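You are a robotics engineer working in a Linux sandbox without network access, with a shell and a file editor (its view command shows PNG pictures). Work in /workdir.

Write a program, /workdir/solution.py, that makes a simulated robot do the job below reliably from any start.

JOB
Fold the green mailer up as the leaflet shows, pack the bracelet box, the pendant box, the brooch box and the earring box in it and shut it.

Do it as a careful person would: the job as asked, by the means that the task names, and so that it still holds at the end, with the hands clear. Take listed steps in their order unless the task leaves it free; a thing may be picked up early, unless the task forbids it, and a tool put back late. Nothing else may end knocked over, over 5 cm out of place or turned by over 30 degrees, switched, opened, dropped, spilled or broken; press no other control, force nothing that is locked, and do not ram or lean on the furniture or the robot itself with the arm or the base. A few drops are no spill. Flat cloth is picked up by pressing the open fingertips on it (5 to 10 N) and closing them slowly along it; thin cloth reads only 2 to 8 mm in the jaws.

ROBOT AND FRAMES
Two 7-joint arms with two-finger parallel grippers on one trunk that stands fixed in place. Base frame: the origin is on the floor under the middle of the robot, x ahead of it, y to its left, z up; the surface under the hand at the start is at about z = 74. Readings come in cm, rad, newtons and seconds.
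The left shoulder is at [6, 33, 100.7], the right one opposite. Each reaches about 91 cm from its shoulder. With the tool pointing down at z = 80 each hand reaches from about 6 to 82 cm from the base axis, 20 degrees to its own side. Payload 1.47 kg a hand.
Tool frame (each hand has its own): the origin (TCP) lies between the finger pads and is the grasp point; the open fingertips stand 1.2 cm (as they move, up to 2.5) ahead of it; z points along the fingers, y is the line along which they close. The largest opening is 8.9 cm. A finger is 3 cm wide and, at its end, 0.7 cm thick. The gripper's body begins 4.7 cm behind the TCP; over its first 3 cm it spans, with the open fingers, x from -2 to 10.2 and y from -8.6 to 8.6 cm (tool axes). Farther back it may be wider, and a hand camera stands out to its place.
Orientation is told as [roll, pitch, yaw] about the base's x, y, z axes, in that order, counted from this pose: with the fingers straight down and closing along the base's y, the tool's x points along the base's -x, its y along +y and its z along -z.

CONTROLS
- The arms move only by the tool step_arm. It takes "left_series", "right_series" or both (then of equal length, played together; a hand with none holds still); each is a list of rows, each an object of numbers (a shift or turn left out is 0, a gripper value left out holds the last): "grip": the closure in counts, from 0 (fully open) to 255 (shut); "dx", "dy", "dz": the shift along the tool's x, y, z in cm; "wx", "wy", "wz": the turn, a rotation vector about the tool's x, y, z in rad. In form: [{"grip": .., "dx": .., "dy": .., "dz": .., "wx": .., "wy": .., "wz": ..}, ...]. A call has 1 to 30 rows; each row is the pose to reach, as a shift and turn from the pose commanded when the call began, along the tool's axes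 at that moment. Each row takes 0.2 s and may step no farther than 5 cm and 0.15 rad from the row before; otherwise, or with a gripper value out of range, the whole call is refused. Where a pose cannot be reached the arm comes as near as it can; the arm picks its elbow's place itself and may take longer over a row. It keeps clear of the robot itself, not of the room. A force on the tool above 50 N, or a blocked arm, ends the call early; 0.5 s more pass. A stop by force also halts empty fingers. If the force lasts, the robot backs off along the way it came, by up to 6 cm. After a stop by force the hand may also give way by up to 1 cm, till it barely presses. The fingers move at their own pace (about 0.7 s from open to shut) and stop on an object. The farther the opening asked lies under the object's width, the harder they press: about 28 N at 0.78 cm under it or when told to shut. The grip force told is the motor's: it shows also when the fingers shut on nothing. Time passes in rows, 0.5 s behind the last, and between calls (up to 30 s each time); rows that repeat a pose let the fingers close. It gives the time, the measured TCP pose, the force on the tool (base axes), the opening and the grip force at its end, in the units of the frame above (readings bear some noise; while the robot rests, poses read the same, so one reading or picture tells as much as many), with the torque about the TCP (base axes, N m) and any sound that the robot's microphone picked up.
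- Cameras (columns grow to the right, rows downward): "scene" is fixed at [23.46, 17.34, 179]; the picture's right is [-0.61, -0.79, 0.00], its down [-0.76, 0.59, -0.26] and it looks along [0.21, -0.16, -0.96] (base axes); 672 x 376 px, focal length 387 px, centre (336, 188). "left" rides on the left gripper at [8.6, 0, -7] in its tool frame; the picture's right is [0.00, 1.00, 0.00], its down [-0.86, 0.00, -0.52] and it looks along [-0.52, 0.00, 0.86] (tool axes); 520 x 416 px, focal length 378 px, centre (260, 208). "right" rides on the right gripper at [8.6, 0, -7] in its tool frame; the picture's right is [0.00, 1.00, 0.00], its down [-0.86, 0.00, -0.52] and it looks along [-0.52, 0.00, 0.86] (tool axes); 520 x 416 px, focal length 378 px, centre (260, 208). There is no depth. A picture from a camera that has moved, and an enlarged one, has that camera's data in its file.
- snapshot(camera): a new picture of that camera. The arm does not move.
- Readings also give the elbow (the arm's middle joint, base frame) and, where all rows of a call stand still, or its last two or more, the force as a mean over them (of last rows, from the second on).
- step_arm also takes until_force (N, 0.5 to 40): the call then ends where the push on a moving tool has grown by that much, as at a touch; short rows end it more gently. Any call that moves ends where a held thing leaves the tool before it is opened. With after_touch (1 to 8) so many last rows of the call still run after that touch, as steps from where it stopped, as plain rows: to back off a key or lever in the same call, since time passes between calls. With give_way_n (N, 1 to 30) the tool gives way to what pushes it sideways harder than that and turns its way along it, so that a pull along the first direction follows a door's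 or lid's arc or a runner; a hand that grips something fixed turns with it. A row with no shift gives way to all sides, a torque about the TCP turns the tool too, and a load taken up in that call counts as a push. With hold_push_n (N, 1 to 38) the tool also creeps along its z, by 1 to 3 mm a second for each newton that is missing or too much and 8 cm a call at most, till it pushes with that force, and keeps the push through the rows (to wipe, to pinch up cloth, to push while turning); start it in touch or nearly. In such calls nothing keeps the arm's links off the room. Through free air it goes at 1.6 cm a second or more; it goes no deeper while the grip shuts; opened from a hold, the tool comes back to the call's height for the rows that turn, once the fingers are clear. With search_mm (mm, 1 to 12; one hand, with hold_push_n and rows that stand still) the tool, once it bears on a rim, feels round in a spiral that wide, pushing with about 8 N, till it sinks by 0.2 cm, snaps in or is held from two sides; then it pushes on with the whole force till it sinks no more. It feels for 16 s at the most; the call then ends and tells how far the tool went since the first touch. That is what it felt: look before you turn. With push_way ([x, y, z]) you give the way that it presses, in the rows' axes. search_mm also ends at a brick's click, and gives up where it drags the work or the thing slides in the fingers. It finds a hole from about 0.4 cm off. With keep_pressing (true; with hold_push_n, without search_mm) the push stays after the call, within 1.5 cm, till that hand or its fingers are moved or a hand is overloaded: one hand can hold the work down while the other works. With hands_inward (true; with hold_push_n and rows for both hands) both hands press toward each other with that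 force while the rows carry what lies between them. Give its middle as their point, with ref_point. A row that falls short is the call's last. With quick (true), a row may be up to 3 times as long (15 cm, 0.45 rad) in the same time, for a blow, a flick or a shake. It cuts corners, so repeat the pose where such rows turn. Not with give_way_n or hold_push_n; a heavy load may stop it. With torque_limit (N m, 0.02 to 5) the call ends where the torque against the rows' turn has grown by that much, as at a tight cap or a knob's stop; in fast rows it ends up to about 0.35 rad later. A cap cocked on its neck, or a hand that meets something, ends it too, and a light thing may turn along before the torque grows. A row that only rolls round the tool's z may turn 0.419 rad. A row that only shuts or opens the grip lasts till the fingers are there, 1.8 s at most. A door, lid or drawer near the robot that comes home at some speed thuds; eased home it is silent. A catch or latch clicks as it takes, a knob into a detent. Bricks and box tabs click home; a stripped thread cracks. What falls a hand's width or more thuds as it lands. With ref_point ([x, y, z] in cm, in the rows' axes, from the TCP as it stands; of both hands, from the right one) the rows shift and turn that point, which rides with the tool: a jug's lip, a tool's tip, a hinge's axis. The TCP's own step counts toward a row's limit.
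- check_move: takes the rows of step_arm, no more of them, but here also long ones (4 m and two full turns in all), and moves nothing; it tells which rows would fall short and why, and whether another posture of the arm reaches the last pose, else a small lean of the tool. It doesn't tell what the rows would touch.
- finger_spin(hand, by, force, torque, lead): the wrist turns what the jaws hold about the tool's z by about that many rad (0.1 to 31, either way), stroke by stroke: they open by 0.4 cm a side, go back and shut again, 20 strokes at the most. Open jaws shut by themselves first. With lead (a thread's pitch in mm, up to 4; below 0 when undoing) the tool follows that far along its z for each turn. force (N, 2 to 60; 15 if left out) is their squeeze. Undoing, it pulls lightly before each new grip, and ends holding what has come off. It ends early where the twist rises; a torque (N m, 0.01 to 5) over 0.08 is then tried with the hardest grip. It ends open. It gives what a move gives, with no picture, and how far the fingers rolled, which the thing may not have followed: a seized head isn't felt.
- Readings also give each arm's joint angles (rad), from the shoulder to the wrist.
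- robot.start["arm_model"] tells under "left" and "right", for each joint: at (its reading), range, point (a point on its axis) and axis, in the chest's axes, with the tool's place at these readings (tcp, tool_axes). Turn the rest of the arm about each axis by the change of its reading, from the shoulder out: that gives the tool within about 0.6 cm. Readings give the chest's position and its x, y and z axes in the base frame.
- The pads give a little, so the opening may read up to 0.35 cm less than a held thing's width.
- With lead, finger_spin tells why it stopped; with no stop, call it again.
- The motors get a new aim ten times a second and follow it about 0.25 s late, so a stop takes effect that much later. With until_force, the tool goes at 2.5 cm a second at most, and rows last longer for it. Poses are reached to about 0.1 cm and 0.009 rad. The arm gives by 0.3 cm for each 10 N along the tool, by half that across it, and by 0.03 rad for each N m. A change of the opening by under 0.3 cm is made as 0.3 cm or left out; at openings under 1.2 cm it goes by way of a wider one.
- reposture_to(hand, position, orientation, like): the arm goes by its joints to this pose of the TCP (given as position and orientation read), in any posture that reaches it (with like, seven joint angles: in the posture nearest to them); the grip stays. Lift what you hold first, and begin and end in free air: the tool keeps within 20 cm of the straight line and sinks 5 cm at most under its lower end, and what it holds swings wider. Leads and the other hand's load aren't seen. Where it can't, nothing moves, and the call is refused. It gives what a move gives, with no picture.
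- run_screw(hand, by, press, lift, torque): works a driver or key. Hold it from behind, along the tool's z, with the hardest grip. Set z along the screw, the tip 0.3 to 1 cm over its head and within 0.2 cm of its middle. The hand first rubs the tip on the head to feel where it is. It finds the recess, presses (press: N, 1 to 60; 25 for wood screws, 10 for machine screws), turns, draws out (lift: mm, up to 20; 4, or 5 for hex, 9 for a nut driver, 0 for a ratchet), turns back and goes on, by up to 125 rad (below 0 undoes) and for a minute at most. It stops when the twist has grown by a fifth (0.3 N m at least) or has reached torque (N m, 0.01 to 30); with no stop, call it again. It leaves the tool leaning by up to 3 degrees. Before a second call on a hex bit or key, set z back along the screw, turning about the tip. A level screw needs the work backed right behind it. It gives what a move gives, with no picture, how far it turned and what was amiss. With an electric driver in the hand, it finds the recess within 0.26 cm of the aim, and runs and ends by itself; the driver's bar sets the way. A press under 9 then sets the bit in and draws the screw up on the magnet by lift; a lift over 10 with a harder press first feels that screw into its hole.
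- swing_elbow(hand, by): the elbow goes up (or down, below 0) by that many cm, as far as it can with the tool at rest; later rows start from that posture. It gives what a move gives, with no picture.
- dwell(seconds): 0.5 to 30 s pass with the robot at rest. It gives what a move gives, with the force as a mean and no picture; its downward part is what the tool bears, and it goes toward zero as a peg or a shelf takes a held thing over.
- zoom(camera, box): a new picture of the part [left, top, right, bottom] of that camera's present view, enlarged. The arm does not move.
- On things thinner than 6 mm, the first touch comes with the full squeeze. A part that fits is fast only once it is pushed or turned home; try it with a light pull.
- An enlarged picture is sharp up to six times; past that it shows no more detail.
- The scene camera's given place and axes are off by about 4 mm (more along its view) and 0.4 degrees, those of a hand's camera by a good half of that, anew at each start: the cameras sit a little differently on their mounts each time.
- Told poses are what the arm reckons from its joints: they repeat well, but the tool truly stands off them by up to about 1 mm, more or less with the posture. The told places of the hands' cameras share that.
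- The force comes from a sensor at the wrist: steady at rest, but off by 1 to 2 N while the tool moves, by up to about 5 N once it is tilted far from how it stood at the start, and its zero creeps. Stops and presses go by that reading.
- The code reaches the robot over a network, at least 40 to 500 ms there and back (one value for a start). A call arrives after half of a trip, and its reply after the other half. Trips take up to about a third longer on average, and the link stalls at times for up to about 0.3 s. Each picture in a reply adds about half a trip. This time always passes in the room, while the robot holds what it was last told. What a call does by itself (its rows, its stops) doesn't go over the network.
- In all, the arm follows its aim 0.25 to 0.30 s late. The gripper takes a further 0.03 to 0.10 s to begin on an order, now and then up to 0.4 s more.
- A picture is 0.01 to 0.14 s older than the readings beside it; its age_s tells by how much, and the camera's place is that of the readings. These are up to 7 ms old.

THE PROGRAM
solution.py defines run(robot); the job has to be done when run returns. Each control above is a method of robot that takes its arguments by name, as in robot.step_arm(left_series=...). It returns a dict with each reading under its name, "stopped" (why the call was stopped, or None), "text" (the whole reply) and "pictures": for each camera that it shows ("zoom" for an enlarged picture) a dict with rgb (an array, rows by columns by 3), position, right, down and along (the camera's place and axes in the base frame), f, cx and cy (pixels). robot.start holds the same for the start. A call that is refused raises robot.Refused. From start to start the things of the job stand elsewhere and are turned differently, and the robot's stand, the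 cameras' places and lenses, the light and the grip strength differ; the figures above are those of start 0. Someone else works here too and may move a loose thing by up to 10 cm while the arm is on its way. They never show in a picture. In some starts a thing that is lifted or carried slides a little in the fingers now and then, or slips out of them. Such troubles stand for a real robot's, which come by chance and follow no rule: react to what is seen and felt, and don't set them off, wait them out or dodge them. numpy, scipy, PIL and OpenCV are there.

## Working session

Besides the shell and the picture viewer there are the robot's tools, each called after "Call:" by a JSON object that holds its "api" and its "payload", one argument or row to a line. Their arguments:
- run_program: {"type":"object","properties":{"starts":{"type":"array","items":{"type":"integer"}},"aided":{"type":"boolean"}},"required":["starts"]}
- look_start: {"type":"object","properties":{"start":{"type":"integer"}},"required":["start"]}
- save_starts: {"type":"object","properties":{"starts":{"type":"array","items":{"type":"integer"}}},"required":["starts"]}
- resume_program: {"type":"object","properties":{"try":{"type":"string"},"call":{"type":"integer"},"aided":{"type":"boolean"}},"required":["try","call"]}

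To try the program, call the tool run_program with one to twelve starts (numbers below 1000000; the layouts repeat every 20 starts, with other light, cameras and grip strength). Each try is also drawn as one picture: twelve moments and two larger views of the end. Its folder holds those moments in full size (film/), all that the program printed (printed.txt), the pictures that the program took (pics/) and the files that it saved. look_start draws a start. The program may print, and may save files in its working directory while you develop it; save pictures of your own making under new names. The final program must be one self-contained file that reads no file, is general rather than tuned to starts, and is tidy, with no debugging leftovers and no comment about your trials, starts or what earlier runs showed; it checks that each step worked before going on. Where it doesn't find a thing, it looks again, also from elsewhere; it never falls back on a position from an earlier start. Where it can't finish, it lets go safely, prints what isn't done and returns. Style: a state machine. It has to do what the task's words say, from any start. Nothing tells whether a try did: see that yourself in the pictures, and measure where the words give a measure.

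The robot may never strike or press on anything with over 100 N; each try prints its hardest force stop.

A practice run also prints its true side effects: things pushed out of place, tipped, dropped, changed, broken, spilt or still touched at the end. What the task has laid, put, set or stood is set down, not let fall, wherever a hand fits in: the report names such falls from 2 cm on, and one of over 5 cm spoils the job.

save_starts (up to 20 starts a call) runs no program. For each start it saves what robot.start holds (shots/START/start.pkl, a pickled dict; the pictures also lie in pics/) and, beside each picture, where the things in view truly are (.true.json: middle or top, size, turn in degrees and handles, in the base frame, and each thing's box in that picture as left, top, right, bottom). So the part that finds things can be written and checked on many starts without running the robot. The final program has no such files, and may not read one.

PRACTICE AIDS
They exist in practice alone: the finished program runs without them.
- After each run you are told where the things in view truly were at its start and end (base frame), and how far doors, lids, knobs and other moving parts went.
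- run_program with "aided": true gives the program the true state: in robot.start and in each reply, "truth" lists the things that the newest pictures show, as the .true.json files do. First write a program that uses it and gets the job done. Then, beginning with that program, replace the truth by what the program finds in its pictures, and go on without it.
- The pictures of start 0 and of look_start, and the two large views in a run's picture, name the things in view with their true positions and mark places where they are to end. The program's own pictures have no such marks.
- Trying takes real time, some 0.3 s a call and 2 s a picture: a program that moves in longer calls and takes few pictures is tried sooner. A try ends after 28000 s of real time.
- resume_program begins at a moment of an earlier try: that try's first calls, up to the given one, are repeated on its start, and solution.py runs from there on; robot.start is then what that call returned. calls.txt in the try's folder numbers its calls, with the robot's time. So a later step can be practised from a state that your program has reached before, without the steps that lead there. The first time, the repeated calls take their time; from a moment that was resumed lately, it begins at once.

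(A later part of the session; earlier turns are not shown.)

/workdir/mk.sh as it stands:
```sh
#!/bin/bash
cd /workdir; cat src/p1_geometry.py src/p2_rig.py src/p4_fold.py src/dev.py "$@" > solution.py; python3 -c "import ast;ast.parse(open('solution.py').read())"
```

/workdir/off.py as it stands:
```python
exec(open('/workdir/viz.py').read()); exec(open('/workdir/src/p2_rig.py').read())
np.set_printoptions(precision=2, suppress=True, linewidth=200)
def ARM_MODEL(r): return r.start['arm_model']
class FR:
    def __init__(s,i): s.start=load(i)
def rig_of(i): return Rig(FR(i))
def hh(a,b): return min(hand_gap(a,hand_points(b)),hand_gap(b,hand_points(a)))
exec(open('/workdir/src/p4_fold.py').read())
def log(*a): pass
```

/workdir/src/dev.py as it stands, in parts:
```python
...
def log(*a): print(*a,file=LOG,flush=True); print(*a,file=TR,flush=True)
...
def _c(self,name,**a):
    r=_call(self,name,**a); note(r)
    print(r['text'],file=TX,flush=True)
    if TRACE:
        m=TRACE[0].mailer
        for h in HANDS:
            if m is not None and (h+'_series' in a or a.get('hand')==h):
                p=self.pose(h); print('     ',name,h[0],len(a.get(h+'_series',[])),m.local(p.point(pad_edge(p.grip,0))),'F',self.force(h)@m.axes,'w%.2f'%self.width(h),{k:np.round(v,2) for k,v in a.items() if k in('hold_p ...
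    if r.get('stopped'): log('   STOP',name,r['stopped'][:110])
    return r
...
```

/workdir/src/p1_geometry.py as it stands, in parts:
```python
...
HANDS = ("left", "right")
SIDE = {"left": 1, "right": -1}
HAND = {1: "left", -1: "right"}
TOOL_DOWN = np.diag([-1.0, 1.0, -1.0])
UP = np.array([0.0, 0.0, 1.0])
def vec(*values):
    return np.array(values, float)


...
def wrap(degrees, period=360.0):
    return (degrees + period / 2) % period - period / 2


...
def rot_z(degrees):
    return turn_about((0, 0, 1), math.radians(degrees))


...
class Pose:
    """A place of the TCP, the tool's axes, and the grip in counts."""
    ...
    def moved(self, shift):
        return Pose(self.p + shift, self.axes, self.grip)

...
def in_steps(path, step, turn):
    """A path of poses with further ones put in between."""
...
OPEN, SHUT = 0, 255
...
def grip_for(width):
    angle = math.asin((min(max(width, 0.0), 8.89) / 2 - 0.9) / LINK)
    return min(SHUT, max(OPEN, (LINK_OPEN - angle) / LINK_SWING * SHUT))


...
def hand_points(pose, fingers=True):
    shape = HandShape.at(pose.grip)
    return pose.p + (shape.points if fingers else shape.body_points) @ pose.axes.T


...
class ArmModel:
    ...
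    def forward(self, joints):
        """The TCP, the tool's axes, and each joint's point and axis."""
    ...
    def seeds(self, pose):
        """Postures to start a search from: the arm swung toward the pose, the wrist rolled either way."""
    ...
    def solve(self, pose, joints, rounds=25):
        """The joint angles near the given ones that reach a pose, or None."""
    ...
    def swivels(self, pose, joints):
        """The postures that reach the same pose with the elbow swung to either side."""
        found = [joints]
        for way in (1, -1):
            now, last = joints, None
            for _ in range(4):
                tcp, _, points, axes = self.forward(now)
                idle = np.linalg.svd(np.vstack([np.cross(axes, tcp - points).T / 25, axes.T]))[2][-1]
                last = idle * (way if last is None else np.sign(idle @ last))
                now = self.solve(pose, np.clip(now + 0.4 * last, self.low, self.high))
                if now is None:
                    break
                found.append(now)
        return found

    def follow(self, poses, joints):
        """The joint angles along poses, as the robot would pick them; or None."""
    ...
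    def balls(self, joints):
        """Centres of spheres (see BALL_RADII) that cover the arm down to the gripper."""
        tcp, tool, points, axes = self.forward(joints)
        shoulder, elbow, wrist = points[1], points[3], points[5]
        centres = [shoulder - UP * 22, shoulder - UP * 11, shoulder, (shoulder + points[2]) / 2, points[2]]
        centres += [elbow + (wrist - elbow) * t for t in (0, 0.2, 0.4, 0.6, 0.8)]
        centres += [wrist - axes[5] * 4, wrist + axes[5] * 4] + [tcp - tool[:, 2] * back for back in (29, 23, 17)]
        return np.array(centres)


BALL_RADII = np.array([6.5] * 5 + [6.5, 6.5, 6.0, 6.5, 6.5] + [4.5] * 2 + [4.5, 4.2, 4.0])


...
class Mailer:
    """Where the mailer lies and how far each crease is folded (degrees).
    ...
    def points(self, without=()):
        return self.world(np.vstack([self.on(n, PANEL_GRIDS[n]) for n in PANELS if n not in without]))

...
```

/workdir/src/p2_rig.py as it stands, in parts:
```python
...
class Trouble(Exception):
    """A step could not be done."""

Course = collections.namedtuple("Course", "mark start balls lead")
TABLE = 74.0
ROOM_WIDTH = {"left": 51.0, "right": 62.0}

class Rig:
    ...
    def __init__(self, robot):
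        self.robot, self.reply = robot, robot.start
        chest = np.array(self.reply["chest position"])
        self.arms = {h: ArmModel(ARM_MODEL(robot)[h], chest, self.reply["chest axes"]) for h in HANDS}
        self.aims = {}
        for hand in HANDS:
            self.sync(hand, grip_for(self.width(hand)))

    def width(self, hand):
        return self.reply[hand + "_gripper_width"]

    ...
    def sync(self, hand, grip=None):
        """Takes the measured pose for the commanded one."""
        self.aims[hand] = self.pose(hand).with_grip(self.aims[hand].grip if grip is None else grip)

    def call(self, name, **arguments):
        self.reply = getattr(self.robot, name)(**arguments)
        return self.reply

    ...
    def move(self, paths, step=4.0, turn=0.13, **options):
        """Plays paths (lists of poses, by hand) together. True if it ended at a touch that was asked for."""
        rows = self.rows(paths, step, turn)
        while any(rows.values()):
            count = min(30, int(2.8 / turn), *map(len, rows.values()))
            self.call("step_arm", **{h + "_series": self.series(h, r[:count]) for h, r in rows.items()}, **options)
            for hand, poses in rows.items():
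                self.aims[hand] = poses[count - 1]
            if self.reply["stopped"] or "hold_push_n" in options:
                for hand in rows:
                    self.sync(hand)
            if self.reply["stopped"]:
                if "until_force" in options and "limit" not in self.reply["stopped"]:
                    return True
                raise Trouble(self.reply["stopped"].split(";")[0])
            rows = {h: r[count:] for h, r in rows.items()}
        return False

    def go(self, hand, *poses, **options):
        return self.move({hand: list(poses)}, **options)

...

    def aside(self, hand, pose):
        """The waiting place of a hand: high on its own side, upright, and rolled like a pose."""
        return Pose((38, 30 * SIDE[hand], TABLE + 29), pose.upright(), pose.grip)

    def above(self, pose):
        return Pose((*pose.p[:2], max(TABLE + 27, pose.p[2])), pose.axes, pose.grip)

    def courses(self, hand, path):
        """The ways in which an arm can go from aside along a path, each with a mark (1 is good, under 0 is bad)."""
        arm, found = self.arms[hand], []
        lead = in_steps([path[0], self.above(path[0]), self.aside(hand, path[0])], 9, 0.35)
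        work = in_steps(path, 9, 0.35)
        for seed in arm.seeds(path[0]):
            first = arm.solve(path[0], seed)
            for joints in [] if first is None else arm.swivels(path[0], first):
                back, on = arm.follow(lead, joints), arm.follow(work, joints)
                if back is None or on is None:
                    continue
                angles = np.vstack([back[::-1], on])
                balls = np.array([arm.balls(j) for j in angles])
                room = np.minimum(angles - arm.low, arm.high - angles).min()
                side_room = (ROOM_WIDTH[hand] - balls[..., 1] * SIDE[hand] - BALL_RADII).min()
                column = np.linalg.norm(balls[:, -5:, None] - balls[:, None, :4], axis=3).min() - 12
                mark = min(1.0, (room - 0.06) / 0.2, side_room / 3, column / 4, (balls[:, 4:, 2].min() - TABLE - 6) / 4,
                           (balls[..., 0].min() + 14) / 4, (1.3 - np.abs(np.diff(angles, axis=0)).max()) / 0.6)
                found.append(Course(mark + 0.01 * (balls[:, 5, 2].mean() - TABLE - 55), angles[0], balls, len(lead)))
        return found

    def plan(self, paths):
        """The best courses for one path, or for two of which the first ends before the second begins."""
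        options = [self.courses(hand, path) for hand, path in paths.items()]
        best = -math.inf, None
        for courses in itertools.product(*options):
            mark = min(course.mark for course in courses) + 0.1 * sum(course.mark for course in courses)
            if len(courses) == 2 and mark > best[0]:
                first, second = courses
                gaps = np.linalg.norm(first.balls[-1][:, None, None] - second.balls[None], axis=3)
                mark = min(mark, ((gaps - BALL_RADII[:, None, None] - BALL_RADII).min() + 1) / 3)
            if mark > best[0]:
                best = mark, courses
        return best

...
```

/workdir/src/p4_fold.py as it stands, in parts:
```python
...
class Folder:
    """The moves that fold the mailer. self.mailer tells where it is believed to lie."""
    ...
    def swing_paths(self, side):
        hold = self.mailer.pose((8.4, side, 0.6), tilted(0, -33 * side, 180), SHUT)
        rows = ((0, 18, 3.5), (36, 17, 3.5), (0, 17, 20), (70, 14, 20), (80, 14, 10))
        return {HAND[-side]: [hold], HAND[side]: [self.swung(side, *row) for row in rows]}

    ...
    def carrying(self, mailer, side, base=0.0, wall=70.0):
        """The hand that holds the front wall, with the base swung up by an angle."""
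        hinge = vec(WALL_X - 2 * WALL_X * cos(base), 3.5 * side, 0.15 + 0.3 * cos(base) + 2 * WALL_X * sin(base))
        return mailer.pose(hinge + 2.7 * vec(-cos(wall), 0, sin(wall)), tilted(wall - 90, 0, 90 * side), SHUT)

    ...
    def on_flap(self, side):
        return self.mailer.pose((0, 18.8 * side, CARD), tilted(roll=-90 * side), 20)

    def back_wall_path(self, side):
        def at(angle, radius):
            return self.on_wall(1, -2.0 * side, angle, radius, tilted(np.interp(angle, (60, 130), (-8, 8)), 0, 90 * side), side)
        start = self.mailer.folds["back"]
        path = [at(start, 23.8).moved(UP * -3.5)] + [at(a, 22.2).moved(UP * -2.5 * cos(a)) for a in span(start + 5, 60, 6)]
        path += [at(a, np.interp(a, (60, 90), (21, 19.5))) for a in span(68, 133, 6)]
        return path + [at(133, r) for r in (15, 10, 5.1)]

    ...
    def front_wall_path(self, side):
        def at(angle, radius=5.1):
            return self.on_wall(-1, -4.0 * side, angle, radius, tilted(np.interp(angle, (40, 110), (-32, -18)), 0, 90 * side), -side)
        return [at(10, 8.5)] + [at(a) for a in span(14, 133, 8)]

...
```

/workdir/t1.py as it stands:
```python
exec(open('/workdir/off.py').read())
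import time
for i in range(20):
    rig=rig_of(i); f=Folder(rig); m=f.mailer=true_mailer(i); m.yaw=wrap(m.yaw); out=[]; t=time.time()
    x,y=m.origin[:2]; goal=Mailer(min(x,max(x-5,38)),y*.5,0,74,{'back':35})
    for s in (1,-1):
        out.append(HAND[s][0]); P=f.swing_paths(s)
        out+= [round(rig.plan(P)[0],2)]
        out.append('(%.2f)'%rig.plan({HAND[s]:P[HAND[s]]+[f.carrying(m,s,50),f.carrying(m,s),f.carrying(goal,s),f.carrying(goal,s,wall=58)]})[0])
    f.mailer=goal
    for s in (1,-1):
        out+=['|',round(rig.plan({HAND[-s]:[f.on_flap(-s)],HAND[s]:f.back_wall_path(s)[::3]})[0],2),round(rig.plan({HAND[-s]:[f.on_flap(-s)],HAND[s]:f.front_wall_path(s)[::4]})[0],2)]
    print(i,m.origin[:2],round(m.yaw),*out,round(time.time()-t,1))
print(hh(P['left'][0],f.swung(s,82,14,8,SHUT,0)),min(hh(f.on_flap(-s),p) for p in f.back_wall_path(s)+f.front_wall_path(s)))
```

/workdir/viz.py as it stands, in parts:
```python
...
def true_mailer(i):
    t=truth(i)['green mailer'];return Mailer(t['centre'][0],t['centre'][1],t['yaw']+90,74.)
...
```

```bash
cd /workdir; cat > /tmp/a.py <<'E'
exec(open('/workdir/off.py').read())
rig=rig_of(13)
L=np.array([0.539, -0.257, 0.223, 2.178, 0.023, 1.178, -0.74]); R=np.array([1.129, 0.71, -0.791, 1.993, 1.443, 1.016, -0.672])
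a=rig.arms['left'].balls(L); b=rig.arms['right'].balls(R)
print(a); print(b)
g=np.linalg.norm(a[:,None]-b[None],axis=2)-BALL_RADII[:,None]-BALL_RADII
print(g.round(0)[5:,5:])
tcp,tool,_,_=rig.arms['left'].forward(L); P=hand_points(Pose(tcp,tool,0))
d=np.linalg.norm(P[:,None]-b[None],axis=2)-BALL_RADII; print(d.min(0), (P[d.min(1).argmin()]-tcp)@tool)
E
python3 /tmp/a.py
```

```text
[[  6.01  32.99  78.71]
 [  6.01  32.99  89.71]
 [  6.01  32.99 100.71]
 [  2.81  34.9  114.88]
 [ -0.38  36.81 129.05]
 [  3.27  33.27 130.35]
 [  8.38  28.54 129.41]
 [ 13.48  23.8  128.48]
 [ 18.58  19.07 127.54]
 [ 23.69  14.34 126.61]
 [ 26.07   6.68 125.53]
 [ 31.51  12.54 125.81]
 [ 34.14   4.45 130.27]
 [ 34.44   4.45 124.28]
 [ 34.75   4.46 118.29]]
[[  5.99 -33.01  78.71]
 [  5.99 -33.01  89.71]
 [  5.99 -33.01 100.71]
 [ 10.08 -24.38 111.82]
 [ 14.16 -15.75 122.93]
 [ 18.73 -14.81 120.52]
 [ 24.34 -14.41 116.31]
 [ 29.95 -14.   112.1 ]
 [ 35.55 -13.6  107.89]
 [ 41.16 -13.2  103.67]
 [ 44.54 -15.62  97.7 ]
 [ 48.98  -9.97 101.22]
 [ 53.28 -18.53 100.44]
 [ 52.98 -15.19  95.46]
 [ 52.69 -11.85  90.49]]
[[38. 41. 45. 48. 53. 61. 58. 67. 67. 67.]
 [32. 35. 38. 42. 46. 54. 52. 60. 60. 61.]
 [27. 29. 32. 36. 40. 48. 46. 54. 54. 55.]
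 [22. 23. 26. 29. 33. 42. 39. 47. 47. 49.]
 [17. 18. 20. 23. 27. 36. 32. 40. 41. 43.]
 [12. 12. 14. 18. 22. 31. 28. 36. 37. 39.]
 [20. 18. 19. 21. 24. 33. 29. 37. 38. 39.]
 [16. 14. 16. 18. 22. 31. 27. 33. 35. 38.]
 [14. 12. 12. 14. 17. 26. 22. 29. 31. 34.]
 [15. 11. 10. 10. 13. 22. 18. 26. 27. 29.]]
[41.6  36.84 33.09 23.42 17.23 13.52  7.42  2.42  0.33  2.92 11.29  9.22 17.11 17.61 17.57] [11.6   1.6  -8.85]
```

```bash
cd /workdir; python3 - <<'E'
s=open('src/p1_geometry.py').read()
s=s.replace('''"""Centres of spheres (see BALL_RADII) that cover the arm down to the gripper."""''','''"""Centres of spheres (see BALL_RADII) that cover the arm, then the hand."""''')
s=s.replace('''        return np.array(centres)


BALL_RADII = np.array([6.5] * 5 + [6.5, 6.5, 6.0, 6.5, 6.5] + [4.5] * 2 + [4.5, 4.2, 4.0])
''','''        return np.vstack([centres, tcp + HAND_BALLS @ tool.T])


ARM_BALLS = 15
HAND_BALLS = np.array([(9.4, 0, -8.5), (5, 0, -11), (0, 0, -10), (0, 5.5, -6.5), (0, -5.5, -6.5)])
BALL_RADII = np.array([6.5] * 5 + [6.5, 6.5, 6.0, 6.5, 6.5] + [4.5] * 2 + [4.5, 4.2, 4.0] + [3.5, 2.5, 5.0, 3.0, 3.0])
''')
open('src/p1_geometry.py','w').write(s)
s=open('src/p2_rig.py').read()
s=s.replace("balls[:, -5:, None] - balls[:, None, :4]","balls[:, 10:, None] - balls[:, None, :4]")
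s=s.replace("(balls[:, 4:, 2].min() - TABLE - 6) / 4","(balls[:, 4:ARM_BALLS, 2].min() - TABLE - 6) / 4")
s=s.replace('''                mark = min(mark, ((gaps - BALL_RADII[:, None, None] - BALL_RADII).min() + 1) / 3)
''','''                gaps[ARM_BALLS:, :, ARM_BALLS:] = np.inf
                mark = min(mark, ((gaps - BALL_RADII[:, None, None] - BALL_RADII).min() + 1) / 4)
''')
s=s.replace('''            if self.reply["stopped"] or "hold_push_n" in options:
                for hand in rows:
                    self.sync(hand)
''','''            short = "out of reach" in self.reply["text"]
            if self.reply["stopped"] or short or "hold_push_n" in options:
                for hand in rows:
                    self.sync(hand)
            if short:
                raise Trouble("an arm fell short of its way")
''')
open('src/p2_rig.py','w').write(s)
s=open('src/dev.py').read()
s=s.replace("    if TRACE:\n","    if 'out of reach' in r['text']: log('   SHORT',[l for l in r['text'].split('\\n') if 'out of reach' in l][0][40:200])\n    if TRACE:\n")
open('src/dev.py','w').write(s)
E
python3 t1.py | tail -22
```

```text
0 [35.7  1.6] -36 l 0.21 (0.49) r -0.72 (1.10) | 0.2 -1.31 | 0.2 0.75 0.6
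1 [36.1  9.5] -38 l 0.0 (-0.10) r -1.46 (1.09) | 0.2 -0.24 | 0.2 0.75 0.6
2 [ 34.1 -12.5] 22 l -0.23 (1.09) r -0.48 (-0.57) | 0.2 0.18 | 0.2 -inf 0.5
3 [35.1 -8.5] 2 l 0.2 (1.10) r 0.19 (0.50) | 0.2 0.12 | 0.2 0.75 0.6
4 [31.3 -7.6] -8 l 0.25 (1.10) r -0.29 (-0.04) | 0.2 -0.68 | 0.2 -0.01 0.6
5 [42.2 -2.5] 12 l 0.17 (1.10) r -0.59 (0.95) | 0.2 -0.63 | 0.2 0.73 0.6
6 [39.   2.3] -2 l 0.26 (0.87) r -0.66 (1.10) | 0.2 -0.24 | 0.2 0.75 0.6
7 [ 37.6 -14.8] 13 l -0.05 (1.08) r 0.25 (0.20) | -inf 0.75 | 0.2 0.58 0.5
8 [44.8  7.7] -11 l 0.26 (0.73) r -0.67 (1.09) | 0.2 -0.41 | -inf 0.75 0.5
9 [39.4 -6.5] 34 l -0.33 (1.09) r 0.25 (0.57) | 0.2 0.37 | 0.2 0.75 0.6
10 [36.4  3.4] -36 l 0.05 (0.88) r -0.71 (1.10) | 0.2 -0.69 | 0.2 0.75 0.6
11 [42.   9.4] 2 l 0.26 (0.82) r -0.66 (1.09) | 0.2 -0.98 | 0.2 0.75 0.6
12 [45.5 -8.3] -7 l 0.25 (1.09) r -0.43 (1.11) | -inf -0.83 | 0.2 0.75 0.5
13 [43.3 -3. ] 5 l 0.26 (1.10) r -0.54 (1.05) | 0.2 -0.6 | 0.2 0.75 0.6
14 [34.7 -9.2] 11 l 0.06 (1.10) r -0.07 (0.35) | 0.2 0.06 | 0.2 0.37 0.5
15 [56.6  4.3] -26 l 0.26 (1.08) r -0.62 (1.06) | -inf 0.75 | -inf 0.75 0.5
16 [40.7 -4.4] -21 l 0.26 (1.07) r -0.41 (-0.01) | 0.2 0.37 | -inf -inf 0.5
17 [43.1 -6.3] -27 l 0.25 (1.10) r -0.43 (-0.00) | 0.2 0.54 | -inf 0.37 0.5
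18 [40.9  2.6] 0 l 0.26 (0.97) r -0.68 (1.10) | 0.2 -0.3 | 0.2 0.7 0.5
19 [39.5  4.3] 7 l -0.68 (1.10) r -0.67 (1.10) | 0.2 -0.47 | 0.2 0.75 0.6
4.0 0.4241162736466739
```

```bash
cd /workdir; cat > /tmp/a.py <<'E'
exec(open('/workdir/off.py').read())
rig=rig_of(13); f=Folder(rig); m=f.mailer=true_mailer(13); m.yaw=wrap(m.yaw)
for s in (1,-1):
    P=f.swing_paths(s)
    C={h:rig.courses(h,p) for h,p in P.items()}
    for h,c in C.items():
        for k in c: print(h,round(k.mark,2),k.balls[k.lead][5],k.balls[k.lead][10])
    (ha,A),(hb,B)=C.items()
    for a in A:
        row=[]
        for b in B:
            g=np.linalg.norm(a.balls[-1][:,None,None]-b.balls[None],axis=3)-BALL_RADII[:,None,None]-BALL_RADII
            g[15:,:,15:]=99
            i=np.unravel_index(g.argmin(),g.shape); row.append('%.1f(%d,%d/%d,%d)'%(g.min(),i[0],i[1],b.lead,i[2]))
        print(*row)
E
python3 /tmp/a.py
```

```text
right 0.95 [ 29.1  -40.26 118.02] [ 47.49 -21.74  93.92]
right 0.68 [ 29.81 -42.94 115.56] [ 48.98 -22.51  93.34]
right -0.26 [ 30.33 -45.67 112.27] [ 50.46 -22.97  92.97]
right -1.1 [ 30.55 -48.23 107.88] [ 51.68 -23.16  92.78]
right -1.78 [ 30.32 -50.09 102.4 ] [ 52.49 -23.21  92.7 ]
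right 0.89 [ 28.27 -37.55 119.93] [ 46.21 -20.7   94.67]
right 0.46 [ 27.29 -34.71 121.44] [ 45.26 -19.52  95.49]
right -0.02 [ 26.63 -32.91 122.17] [ 44.88 -18.81  95.97]
right -0.02 [ 26.63 -32.91 122.17] [ 44.88 -18.81  95.97]
left -3.66 [ 10.63  19.21 126.68] [25.11  1.25 99.6 ]
left -1.77 [ 12.57  20.77 127.04] [25.4   2.37 99.62]
left 0.22 [ 14.31  22.2  127.18] [25.8   3.36 99.65]
left 1.0 [ 15.99  23.62 127.13] [26.29  4.26 99.68]
left 1.0 [ 17.77  25.16 126.91] [26.89  5.09 99.73]
left -4.74 [  8.3   17.42 125.98] [24.97  0.01 99.58]
left 0.46 [  5.43  15.33 124.66] [25.01 -1.29 99.58]
left 0.88 [  1.98  12.96 122.36] [25.23 -2.49 99.59]
left 0.77 [ -1.79  10.56 118.65] [25.53 -3.43 99.61]
-1.0(11,14/8,15) -1.0(11,14/8,15) -1.0(11,14/8,15) -1.0(11,14/8,15) -0.9(11,14/8,15) -1.0(11,14/8,15) -1.0(11,14/8,15) -1.0(11,14/8,15) -1.0(11,14/8,15)
0.0(13,15/8,15) 0.0(13,15/8,15) 0.0(13,15/8,15) 0.0(13,15/8,15) 0.0(13,15/8,15) 0.0(13,15/8,15) 0.0(13,15/8,15) 0.0(13,15/8,15) 0.0(13,15/8,15)
0.0(13,15/8,15) 0.0(13,15/8,15) 0.0(13,15/8,15) 0.0(13,15/8,15) 0.0(13,15/8,15) 0.0(13,15/8,15) 0.0(13,15/8,15) 0.0(13,15/8,15) 0.0(13,15/8,15)
0.0(13,15/8,15) 0.0(13,15/8,15) 0.0(13,15/8,15) 0.0(13,15/8,15) 0.0(13,15/8,15) 0.0(13,15/8,15) 0.0(13,15/8,15) 0.0(13,15/8,15) 0.0(13,15/8,15)
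0.0(13,15/8,15) 0.0(13,15/8,15) 0.0(13,15/8,15) 0.0(13,15/8,15) 0.0(13,15/8,15) 0.0(13,15/8,15) 0.0(13,15/8,15) 0.0(13,15/8,15) 0.0(13,15/8,15)
-2.4(11,14/8,15) -2.4(11,14/8,15) -2.4(11,14/8,15) -2.4(11,14/8,15) -2.4(11,14/8,15) -2.4(11,14/8,15) -2.4(11,14/8,15) -2.4(11,14/8,15) -2.4(11,14/8,15)
-3.4(11,14/8,15) -3.4(11,14/8,15) -3.4(11,14/8,15) -3.4(11,14/8,15) -3.4(11,14/8,15) -3.4(11,14/8,15) -3.4(11,14/8,15) -3.4(11,14/8,15) -3.4(11,14/8,15)
-3.8(11,14/8,15) -3.8(11,14/8,15) -3.8(11,14/8,15) -3.8(11,14/8,15) -3.8(11,14/8,15) -3.8(11,14/8,15) -3.8(11,14/8,15) -3.8(11,14/8,15) -3.8(11,14/8,15)
-3.8(11,14/8,15) -3.8(11,14/8,15) -3.8(11,14/8,15) -3.8(11,14/8,15) -3.8(11,14/8,15) -3.8(11,14/8,15) -3.8(11,14/8,15) -3.8(11,14/8,15) -3.8(11,14/8,15)
left -0.12 [ 20.41  19.19 122.8 ] [ 45.75   5.3  101.05]
left -1.6 [ 18.43  16.18 121.9 ] [ 45.97   5.2  101.14]
left -2.24 [ 16.18  12.85 120.12] [ 46.05   5.16 101.17]
left 0.94 [ 13.75   9.37 117.08] [ 45.98   5.2  101.15]
left 0.89 [ 11.44   6.23 112.55] [ 45.73   5.32 101.05]
left 0.99 [ 22.17  21.99 123.15] [ 45.39   5.5  100.91]
left 0.99 [ 23.82  24.71 123.07] [ 44.88   5.83 100.66]
left 0.99 [ 25.38  27.43 122.61] [ 44.15   6.4  100.26]
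left 0.98 [ 26.75  30.04 121.85] [43.29  7.32 99.62]
right -0.61 [ 10.1  -22.09 128.1 ] [ 29.25 -14.37  99.79]
right 0.61 [ 11.58 -23.6  128.39] [ 30.18 -14.92  99.82]
right 0.95 [ 12.76 -24.87 128.53] [ 31.04 -15.31  99.87]
right 0.83 [ 13.8  -26.01 128.57] [ 31.85 -15.57  99.92]
right 0.76 [ 14.83 -27.16 128.53] [ 32.65 -15.76  99.97]
right -0.0 [  8.14 -20.08 127.44] [ 28.25 -13.53  99.71]
right 0.64 [  5.47 -17.57 126.15] [ 27.33 -12.51  99.66]
right 0.84 [  2.04 -14.58 123.75] [ 26.64 -11.46  99.63]
right 0.66 [ -1.8  -11.5  119.76] [ 26.22 -10.61  99.62]
-3.8(10,13/7,15) -3.8(10,13/7,15) -3.8(10,13/7,15) -3.8(10,13/7,15) -3.8(10,13/7,15) -3.8(10,13/7,15) -3.8(10,13/7,15) -3.8(10,13/7,15) -3.9(10,13/7,15)
-3.8(10,13/7,15) -3.7(10,13/7,15) -3.7(10,13/7,15) -3.7(10,13/7,15) -3.8(10,13/7,15) -3.8(10,13/7,15) -3.8(10,13/7,15) -3.8(10,13/7,15) -3.8(10,13/7,15)
-3.7(10,13/7,15) -3.7(10,13/7,15) -3.7(10,13/7,15) -3.7(10,13/7,15) -3.7(10,13/7,15) -3.7(10,13/7,15) -3.7(10,13/7,15) -3.7(10,13/7,15) -3.8(10,13/7,15)
-3.7(10,13/7,15) -3.7(10,13/7,15) -3.7(10,13/7,15) -3.7(10,13/7,15) -3.7(10,13/7,15) -3.7(10,13/7,15) -3.7(10,13/7,15) -3.7(10,13/7,15) -3.8(10,13/7,15)
-3.8(10,13/7,15) -3.8(10,13/7,15) -3.8(10,13/7,15) -3.8(10,13/7,15) -3.8(10,13/7,15) -3.8(10,13/7,15) -3.8(10,13/7,15) -3.8(10,13/7,15) -3.9(10,13/7,15)
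-3.9(10,13/7,15) -3.9(10,13/7,15) -3.9(10,13/7,15) -3.9(10,13/7,15) -3.9(10,13/7,15) -3.9(10,13/7,15) -3.9(10,13/7,15) -3.9(10,13/7,15) -4.0(10,13/7,15)
-4.0(10,13/7,15) -4.0(10,13/7,15) -4.0(10,13/7,15) -4.0(10,13/7,15) -4.0(10,13/7,15) -4.0(10,13/7,15) -4.0(10,13/7,15) -4.0(10,13/7,15) -4.0(10,13/7,15)
-3.8(10,13/7,15) -3.8(10,13/7,15) -3.8(10,13/7,15) -3.8(10,13/7,15) -3.8(10,13/7,15) -3.8(10,13/7,15) -3.8(10,13/7,15) -3.8(10,13/7,15) -3.9(10,13/7,15)
-3.2(10,13/7,15) -3.2(10,13/7,15) -3.2(10,13/7,15) -3.2(10,13/7,15) -3.2(10,13/7,15) -3.2(10,13/7,15) -3.2(10,13/7,15) -3.2(10,13/7,15) -3.2(10,13/7,15)
```

```bash
cd /workdir; d=runs/026_start13; grep -E "joint angles|elbow|posture" $d/texts.txt | cut -c1-200 | sed -n 1,22p; cat > /tmp/a.py <<'E'
exec(open('/workdir/off.py').read())
rig=rig_of(13); f=Folder(rig); m=f.mailer=true_mailer(13); m.yaw=wrap(m.yaw)
P=f.swing_paths(1)
for k in rig.courses('right',P['right']): print(round(k.mark,2),k.start,k.balls[0][5],k.balls[k.lead][5])
E
python3 /tmp/a.py
```

```text
left_joint angles: [0.695, -0.623, -0.461, 2.351, -0.272, 1.368, -2.773]
left_elbow: [-2.72, 43.29, 127.19]
right_joint angles: [1.358, -0.471, -0.824, 2.178, -0.353, 1.314, -2.456]
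right_elbow: [7.6, -43.71, 128.39]
left_joint angles: [0.696, -0.616, -0.463, 2.346, -0.271, 1.37, -2.773]
left_elbow: [-2.51, 43.21, 127.28]
right_joint angles: [1.112, -0.806, -0.73, 2.33, -0.504, 1.482, -2.536]
right_elbow: [1.01, -51.1, 123.79]
left_joint angles: [0.696, -0.616, -0.463, 2.346, -0.271, 1.37, -2.773]
left_elbow: [-2.51, 43.21, 127.28]
right_joint angles: [0.967, -0.719, -0.646, 2.335, -0.415, 1.431, 0.429]
right_elbow: [-0.6, -48.09, 125.5]
left_joint angles: [0.344, -0.555, -0.197, 2.358, -0.108, 1.33, -1.279]
left_elbow: [-4.1, 37.7, 128.31]
right_joint angles: [0.967, -0.719, -0.646, 2.335, -0.415, 1.431, 0.429]
right_elbow: [-0.6, -48.09, 125.5]
left_joint angles: [0.344, -0.555, -0.197, 2.358, -0.108, 1.33, -1.281]
left_elbow: [-4.1, 37.7, 128.31]
right_joint angles: [1.218, 0.607, -0.895, 2.016, 1.325, 1.038, -0.562]
right_elbow: [16.48, -16.21, 122.89]
left_joint angles: [0.344, -0.555, -0.197, 2.358, -0.108, 1.33, -1.281]
left_elbow: [-4.1, 37.7, 128.31]
0.95 [ 1.04 -0.76 -0.69  2.33 -0.46  1.45  0.47] [  0.17 -49.51 124.79] [ 29.1  -40.26 118.02]
0.68 [ 1.18 -0.84 -0.76  2.32 -0.54  1.51  0.56] [  1.97 -52.29 123.04] [ 29.81 -42.94 115.56]
-0.26 [ 1.31 -0.94 -0.82  2.31 -0.63  1.59  0.66] [  4.2  -54.9  120.81] [ 30.33 -45.67 112.27]
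-1.1 [ 1.44 -1.06 -0.85  2.29 -0.72  1.68  0.75] [  6.9  -57.17 118.08] [ 30.55 -48.23 107.88]
-1.78 [ 1.58 -1.2  -0.86  2.27 -0.81  1.8   0.86] [ 10.24 -58.96 114.66] [ 30.32 -50.09 102.4 ]
0.89 [ 2.18  0.82 -2.39  2.32  0.52  1.5  -0.53] [ -1.86 -15.49 123.46] [ 28.27 -37.55 119.93]
0.46 [ 2.45  0.68 -2.55  2.34  0.36  1.4  -0.36] [ -3.75 -21.23 126.26] [ 27.29 -34.71 121.44]
-0.02 [ 2.79  0.58 -2.8   2.35  0.19  1.35 -0.19] [ -4.61 -27.28 127.93] [ 26.63 -32.91 122.17]
-0.02 [ 2.79  0.58 -2.8   2.35  0.19  1.35 -0.19] [ -4.61 -27.28 127.93] [ 26.63 -32.91 122.17]
```

```bash
cd /workdir; cat > /tmp/a.py <<'E'
exec(open('/workdir/off.py').read())
rig=rig_of(13); f=Folder(rig); m=f.mailer=true_mailer(13); m.yaw=wrap(m.yaw)
P=f.swing_paths(1); p=P['right'][0]; arm=rig.arms['right']
for st,tn in((9,.35),(4,.13),(1,.05)):
    lead=in_steps([rig.aside('right',p),rig.above(p),p.moved(UP*4.6)],st,tn)
    J=arm.follow(lead,np.array([0.967, -0.719, -0.646, 2.335, -0.415, 1.431, 0.429]))
    print(J[-1],arm.balls(J[-1])[5])
    if st==4:
        for j in J: print('  ',j,arm.balls(j)[5])
E
python3 /tmp/a.py
```

```text
[ 1.25  0.63 -0.93  2.02  1.35  1.06 -0.57] [ 16.32 -15.53 122.48]
[ 1.25  0.64 -0.95  2.02  1.36  1.07 -0.57] [ 16.25 -15.36 122.37]
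   [ 0.97 -0.72 -0.65  2.34 -0.41  1.43  0.43] [ -0.56 -48.14 125.5 ]
   [ 1.04 -0.65 -0.7   2.3  -0.34  1.35  0.43] [  1.55 -47.16 126.52]
   [ 1.11 -0.57 -0.75  2.26 -0.25  1.28  0.42] [  3.63 -45.9  127.44]
   [ 1.19 -0.49 -0.81  2.22 -0.16  1.2   0.4 ] [  5.63 -44.31 128.25]
   [ 1.29 -0.4  -0.89  2.18 -0.04  1.13  0.35] [  7.53 -42.31 128.95]
   [ 1.39 -0.3  -0.99  2.12  0.1   1.07  0.28] [  9.23 -39.73 129.53]
   [ 1.51 -0.18 -1.11  2.06  0.29  1.04  0.17] [ 10.54 -36.13 129.97]
   [ 1.61  0.06 -1.27  1.98  0.62  1.1  -0.02] [ 10.88 -29.56 129.87]
   [ 1.52  0.3  -1.26  1.88  0.92  1.22 -0.16] [ 11.53 -23.15 128.25]
   [ 1.47  0.35 -1.21  1.93  1.    1.17 -0.24] [ 12.05 -21.7  127.57]
   [ 1.42  0.42 -1.15  1.97  1.09  1.14 -0.33] [ 12.82 -20.09 126.65]
   [ 1.36  0.49 -1.08  2.    1.18  1.11 -0.41] [ 13.8  -18.45 125.47]
   [ 1.31  0.56 -1.01  2.02  1.27  1.09 -0.49] [ 14.96 -16.85 124.05]
   [ 1.25  0.64 -0.95  2.02  1.36  1.07 -0.57] [ 16.25 -15.36 122.37]
[ 1.21  0.6  -0.88  2.02  1.32  1.03 -0.56] [ 16.69 -16.37 122.96]
```

```bash
cd /workdir; python3 - <<'E'
s=open('src/p2_rig.py').read()
i=s.index('    def aside(self')
s=s[:i]+'''    def reposture(self, hand, joints):
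        tcp, tool, _, _ = self.arms[hand].forward(joints)
        angles = Rotation.from_matrix(tool @ TOOL_DOWN).as_euler("xyz")
        self.call("reposture_to", hand=hand, position=tcp.tolist(), orientation=angles.tolist(), like=joints.tolist())
        self.sync(hand)
        if self.reply["stopped"]:
            raise Trouble(self.reply["stopped"])

    def above(self, pose):
        return Pose((*pose.p[:2], max(TABLE + CRUISE, pose.p[2])), pose.axes, pose.grip)

    def courses(self, hand, path):
        """The ways in which an arm can go from rest along a path, each with a mark (1 is good, under 0 is bad)."""
        arm, found, top = self.arms[hand], [], self.above(path[0])
        down, work = in_steps([top, path[0]], 7, 0.25), in_steps(path, 7, 0.25)
        for seed in arm.seeds(top):
            first = arm.solve(top, seed)
            for joints in [] if first is None else arm.swivels(top, first):
                on = arm.follow(down + work[1:], joints)
                if on is None:
                    continue
                lead = np.linspace(self.rest[hand], joints, 7)
                balls = np.array([arm.balls(j) for j in (*lead, *on)])
                swerve = np.array([arm.forward(j)[0] for j in lead]) - np.linspace(self.rest_place[hand], top.p, 7)
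                rooms = ((np.minimum(on - arm.low, arm.high - on).min() - 0.06) / 0.2,
                         (ROOM_WIDTH[hand] - balls[..., 1] * SIDE[hand] - BALL_RADII).min() / 3,
                         (np.linalg.norm(balls[:, 10:, None] - balls[:, None, :4], axis=3).min() - 12) / 4,
                         (balls[:, 4:ARM_BALLS, 2].min() - TABLE - 6) / 4, (balls[..., 0].min() + 14) / 4,
                         (1.0 - np.abs(np.diff(on, axis=0)).max()) / 0.5,
                         (17 - np.linalg.norm(swerve, axis=1).max()) / 5, (swerve[:, 2].min() + 4) / 2)
                found.append(Course(min(1.0, *rooms) - 0.03 * np.linalg.norm((joints - self.rest[hand])[:6]),
                                    joints, balls, len(work)))
        return found

    def plan(self, paths):
        """The best courses for one path, or for two of which the second is gone while the first is under way."""
        options = [self.courses(hand, path) for hand, path in paths.items()]
        best = -math.inf, None
        for courses in itertools.product(*options):
            mark = min(course.mark for course in courses) + 0.1 * sum(course.mark for course in courses)
            if len(courses) == 2 and mark > best[0]:
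                first, second = courses
                gaps = np.linalg.norm(first.balls[-first.work:, None, :, None] - second.balls[:, None], axis=4)
                gaps[..., ARM_BALLS:, ARM_BALLS:] = np.inf
                mark = min(mark, ((gaps - BALL_RADII[:, None] - BALL_RADII).min() + 1) / 4)
            if mark > best[0]:
                best = mark, courses
        return best

    def choose(self, options, paths_of):
        """Picks the option whose paths suit the arms best; come() then takes the postures planned for them."""
        best = -0.3, None, None
        for option in options:
            paths = paths_of(option)
            mark, courses = self.plan(paths)
            log('  option',option,round(mark,2))
            if mark > best[0]:
                best = mark, option, dict(zip(paths, courses))
            if mark > 0.8:
                break
        if best[2] is None:
            raise Trouble("the arms cannot reach the work")
        self.planned = best[2]
        return best[1]

    def come(self, hand, pose, gap=3.0):
        """From rest to a little over a pose."""
        if hand in self.planned:
            self.reposture(hand, self.planned.pop(hand).start)
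        self.go(hand, self.above(pose), pose.moved(UP * (gap + 4)))
        self.go(hand, pose.moved(UP * gap), step=1.5)

    def retire(self, hand):
        """Straight up, then to rest."""
        self.sync(hand)
        self.go(hand, self.above(self.aims[hand]))
        self.reposture(hand, self.rest[hand])
'''
s=s.replace('"mark start balls lead"','"mark start balls work"').replace("TABLE = 74.0\n","TABLE, CRUISE = 74.0, 27.0\n")
s=s.replace('''        self.aims = {}
        for hand in HANDS:
            self.sync(hand, grip_for(self.width(hand)))
''','''        self.aims, self.planned, self.rest = {}, {}, {}
        self.rest_place = {h: vec(38, 31 * SIDE[h], TABLE + CRUISE + 2) for h in HANDS}
        for hand, arm in self.arms.items():
            self.sync(hand, grip_for(self.width(hand)))
            pose = Pose(self.rest_place[hand], rot_z(180) @ TOOL_DOWN, OPEN)
            self.rest[hand] = arm.solve(pose, vec(0, -0.4, 0, 2.2, 0, 1.3, 0))
''')
open('src/p2_rig.py','w').write(s)
s=open('src/p1_geometry.py').read()
s=s.replace("for _ in range(4):\n                tcp, _, points","for _ in range(7):\n                tcp, _, points")
open('src/p1_geometry.py','w').write(s)
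E
cat > t1.py <<'E'
exec(open('/workdir/off.py').read())
import time
for i in range(20):
    rig=rig_of(i); f=Folder(rig); m=f.mailer=true_mailer(i); m.yaw=wrap(m.yaw); out=[]; t=time.time()
    if i==0: print(rig.rest, [rig.arms[h].balls(rig.rest[h])[5] for h in HANDS])
    x,y=m.origin[:2]; goal=Mailer(min(x,max(x-5,38)),y*.5,0,74,{'back':35})
    for s in (1,-1):
        out.append(HAND[s][0]); P=f.swing_paths(s)
        out+= [round(rig.plan(P)[0],2)]
        out.append('(%.2f)'%rig.plan({HAND[s]:P[HAND[s]]+[f.carrying(m,s,50),f.carrying(m,s),f.carrying(goal,s),f.carrying(goal,s,wall=58)]})[0])
    f.mailer=goal
    for s in (1,-1):
        out+=['|',round(rig.plan({HAND[-s]:[f.on_flap(-s)],HAND[s]:f.back_wall_path(s)[::3]})[0],2),round(rig.plan({HAND[-s]:[f.on_flap(-s)],HAND[s]:f.front_wall_path(s)[::4]})[0],2)]
    print(i,m.origin[:2],round(m.yaw),*out,round(time.time()-t,1))
E
python3 t1.py
```

```text
{'left': array([ 0.02, -0.54,  0.03,  2.36,  0.02,  1.33,  0.04]), 'right': array([ 0.02, -0.54,  0.03,  2.36,  0.02,  1.33,  0.04])} [array([ -4.67,  33.04, 128.48]), array([ -4.65, -33.04, 128.49])]
0 [35.7  1.6] -36 l 0.13 (-0.12) r -0.69 (1.06) | 0.2 0.75 | 0.21 0.75 0.9
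1 [36.1  9.5] -38 l 0.18 (0.08) r -0.71 (1.06) | 0.21 0.45 | 0.2 0.75 0.9
2 [ 34.1 -12.5] 22 l 0.02 (1.06) r -0.63 (-0.73) | 0.2 0.75 | 0.21 0.75 1.0
3 [35.1 -8.5] 2 l -0.63 (1.07) r 0.16 (0.75) | 0.21 0.75 | 0.21 0.76 0.9
4 [31.3 -7.6] -8 l 0.1 (0.96) r -0.0 (0.85) | 0.2 0.75 | 0.21 0.75 0.9
5 [42.2 -2.5] 12 l 0.26 (1.07) r 0.01 (0.85) | 0.2 0.75 | 0.21 0.75 0.9
6 [39.   2.3] -2 l 0.26 (0.70) r -0.36 (0.96) | 0.2 0.75 | 0.21 0.75 0.9
7 [ 37.6 -14.8] 13 l 0.01 (1.06) r 0.08 (-0.06) | -inf 0.75 | 0.21 0.75 0.8
8 [44.8  7.7] -11 l 0.25 (0.63) r -0.63 (1.07) | -5.23 -5.25 | -inf -3.58 0.9
9 [39.4 -6.5] 34 l -0.7 (1.07) r -5.82 (-5.91) | -6.59 -6.59 | 0.2 -4.61 1.0
10 [36.4  3.4] -36 l 0.15 (0.93) r -0.71 (1.07) | 0.2 0.75 | 0.21 0.75 1.0
11 [42.   9.4] 2 l -0.1 (0.54) r -0.4 (1.07) | 0.2 0.39 | 0.2 0.75 1.0
12 [45.5 -8.3] -7 l 0.26 (1.07) r -0.01 (0.85) | -inf 0.75 | 0.21 0.75 0.9
13 [43.3 -3. ] 5 l 0.26 (1.07) r -0.03 (0.86) | 0.2 0.75 | 0.21 0.75 0.9
14 [34.7 -9.2] 11 l 0.26 (1.07) r 0.26 (0.46) | 0.2 0.75 | 0.21 0.75 0.9
15 [56.6  4.3] -26 l 0.25 (1.04) r -0.12 (1.05) | -inf 0.75 | -inf 0.75 0.8
16 [40.7 -4.4] -21 l 0.26 (0.96) r -0.51 (0.97) | 0.2 0.75 | -inf 0.75 0.9
17 [43.1 -6.3] -27 l 0.26 (1.06) r -0.46 (1.05) | 0.2 0.75 | -inf 0.75 0.9
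18 [40.9  2.6] 0 l 0.26 (0.75) r -0.15 (0.99) | 0.2 0.75 | 0.21 0.75 1.0
19 [39.5  4.3] 7 l -0.56 (0.74) r -0.28 (0.97) | 0.2 0.75 | 0.2 0.75 0.9
```

```bash
cd /workdir; cat > /tmp/a.py <<'E'
exec(open('/workdir/off.py').read())
for i in range(20):
    rig=rig_of(i); print(i,rig.rest['left'],rig.rest['right'],rig.arms['left'].points[1],rig.arms['right'].points[1],rig.arms['left'].home)
E
python3 /tmp/a.py
```

```text
0 [ 0.02 -0.54  0.03  2.36  0.02  1.33  0.04] [ 0.02 -0.54  0.03  2.36  0.02  1.33  0.04] [  6.    33.   100.69] [  5.98 -33.   100.69] [ 0.92 -0.43 -0.48  2.08 -0.19  1.45 -2.63]
1 [ 0.02 -0.54  0.03  2.36  0.02  1.32  0.04] [ 0.02 -0.54  0.03  2.36  0.02  1.32  0.04] [  6.    33.   100.71] [  5.98 -33.   100.71] [-1.58 -0.43  1.24  2.03  0.42  1.29  2.64]
2 [ 0.02 -0.54  0.03  2.36  0.02  1.33  0.04] [ 0.02 -0.54  0.03  2.36  0.02  1.32  0.05] [  6.    32.97 100.69] [  5.98 -33.03 100.69] [ 0.65 -0.2   0.03  1.93  0.01  1.41 -2.46]
3 [ 0.02 -0.54  0.03  2.36  0.02  1.33  0.04] [ 0.02 -0.54  0.03  2.36  0.02  1.33  0.04] [  6.    33.01 100.69] [  6.   -32.99 100.69] [ 0.58 -0.21  0.08  1.94  0.02  1.41 -2.48]
4 [ 0.02 -0.54  0.03  2.36  0.02  1.33  0.04] [ 0.02 -0.54  0.03  2.36  0.02  1.33  0.04] [  6.    33.01 100.68] [  6.   -32.99 100.68] [ 0.37  0.01  0.09  1.96 -0.    1.17 -2.68]
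5 [ 0.02 -0.54  0.03  2.36  0.02  1.33  0.04] [ 0.02 -0.54  0.03  2.36  0.02  1.33  0.04] [  6.01  33.01 100.7 ] [  5.99 -32.99 100.7 ] [ 1.05 -0.19 -0.54  2.12 -0.1   1.19 -2.59]
6 [ 0.02 -0.54  0.03  2.36  0.02  1.32  0.04] [ 0.02 -0.54  0.03  2.36  0.02  1.32  0.04] [  6.03  32.99 100.72] [  6.01 -33.01 100.72] [ 0.67 -0.32 -0.26  2.08 -0.08  1.38 -2.7 ]
7 [ 0.02 -0.54  0.03  2.36  0.02  1.33  0.05] [ 0.02 -0.54  0.03  2.36  0.02  1.33  0.04] [  6.01  33.02 100.69] [  5.99 -32.98 100.69] [ 0.49 -0.08  0.03  2.02  0.    1.21 -2.62]
8 [ 0.02 -0.54  0.03  2.36  0.02  1.32  0.04] [ 0.02 -0.54  0.03  2.36  0.02  1.32  0.04] [  6.02  33.01 100.71] [  6.   -32.99 100.71] [ 0.67 -0.31 -0.27  2.23 -0.09  1.21 -2.7 ]
9 [ 0.02 -0.54  0.03  2.36  0.02  1.33  0.04] [ 0.02 -0.54  0.03  2.36  0.02  1.33  0.04] [  6.03  33.   100.71] [  6.01 -33.   100.71] [ 0.67 -0.37 -0.28  2.19 -0.1   1.31 -2.71]
10 [ 0.02 -0.54  0.03  2.36  0.02  1.32  0.04] [ 0.02 -0.54  0.03  2.36  0.02  1.32  0.04] [  6.02  32.99 100.71] [  6.   -33.01 100.71] [ 0.64 -0.4  -0.27  2.09 -0.1   1.44 -2.73]
11 [ 0.02 -0.54  0.03  2.36  0.02  1.33  0.04] [ 0.02 -0.54  0.03  2.36  0.02  1.33  0.04] [  6.01  33.   100.69] [  5.99 -33.   100.69] [ 0.64 -0.44 -0.29  2.21 -0.12  1.36 -2.74]
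12 [ 0.02 -0.54  0.03  2.36  0.02  1.32  0.04] [ 0.02 -0.54  0.03  2.36  0.02  1.32  0.04] [  5.99  32.99 100.71] [  5.99 -33.01 100.71] [ 1.19 -0.22 -0.68  2.14 -0.15  1.18 -2.56]
13 [ 0.02 -0.54  0.03  2.36  0.02  1.32  0.04] [ 0.02 -0.54  0.03  2.36  0.02  1.32  0.04] [  6.01  32.99 100.71] [  5.99 -33.01 100.71] [ 0.81 -0.17 -0.55  2.13 -0.1   1.16 -2.84]
14 [ 0.02 -0.54  0.03  2.36  0.02  1.33  0.04] [ 0.02 -0.54  0.03  2.36  0.02  1.33  0.04] [  6.01  32.99 100.69] [  5.99 -33.01 100.69] [ 0.69 -0.21 -0.24  2.18 -0.05  1.16 -2.66]
15 [ 0.02 -0.54  0.03  2.36  0.02  1.33  0.04] [ 0.02 -0.54  0.03  2.36  0.02  1.33  0.04] [  6.01  33.   100.7 ] [  5.99 -33.   100.7 ] [ 0.66 -0.35 -0.26  2.08 -0.09  1.4  -2.71]
16 [ 0.02 -0.54  0.03  2.36  0.02  1.33  0.04] [ 0.02 -0.54  0.03  2.36  0.02  1.32  0.04] [  6.01  32.99 100.71] [  5.99 -33.01 100.71] [ 0.43 -0.08  0.08  2.11  0.01  1.12 -2.64]
17 [ 0.02 -0.54  0.03  2.36  0.02  1.32  0.04] [ 0.02 -0.54  0.03  2.36  0.02  1.32  0.04] [  6.    33.   100.71] [  5.98 -33.   100.71] [ 0.82 -0.26 -0.15  1.98 -0.04  1.42 -2.46]
18 [ 0.02 -0.54  0.03  2.36  0.02  1.33  0.04] [ 0.02 -0.54  0.03  2.36  0.02  1.33  0.04] [  6.01  33.   100.68] [  5.99 -33.   100.68] [ 0.68 -0.32 -0.26  2.11 -0.08  1.34 -2.69]
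19 [ 0.02 -0.54  0.03  2.36  0.02  1.33  0.04] [ 0.02 -0.54  0.03  2.36  0.02  1.32  0.04] [  6.02  33.01 100.71] [  6.   -32.99 100.71] [ 0.64 -0.45 -0.29  2.21 -0.12  1.36 -2.74]
```

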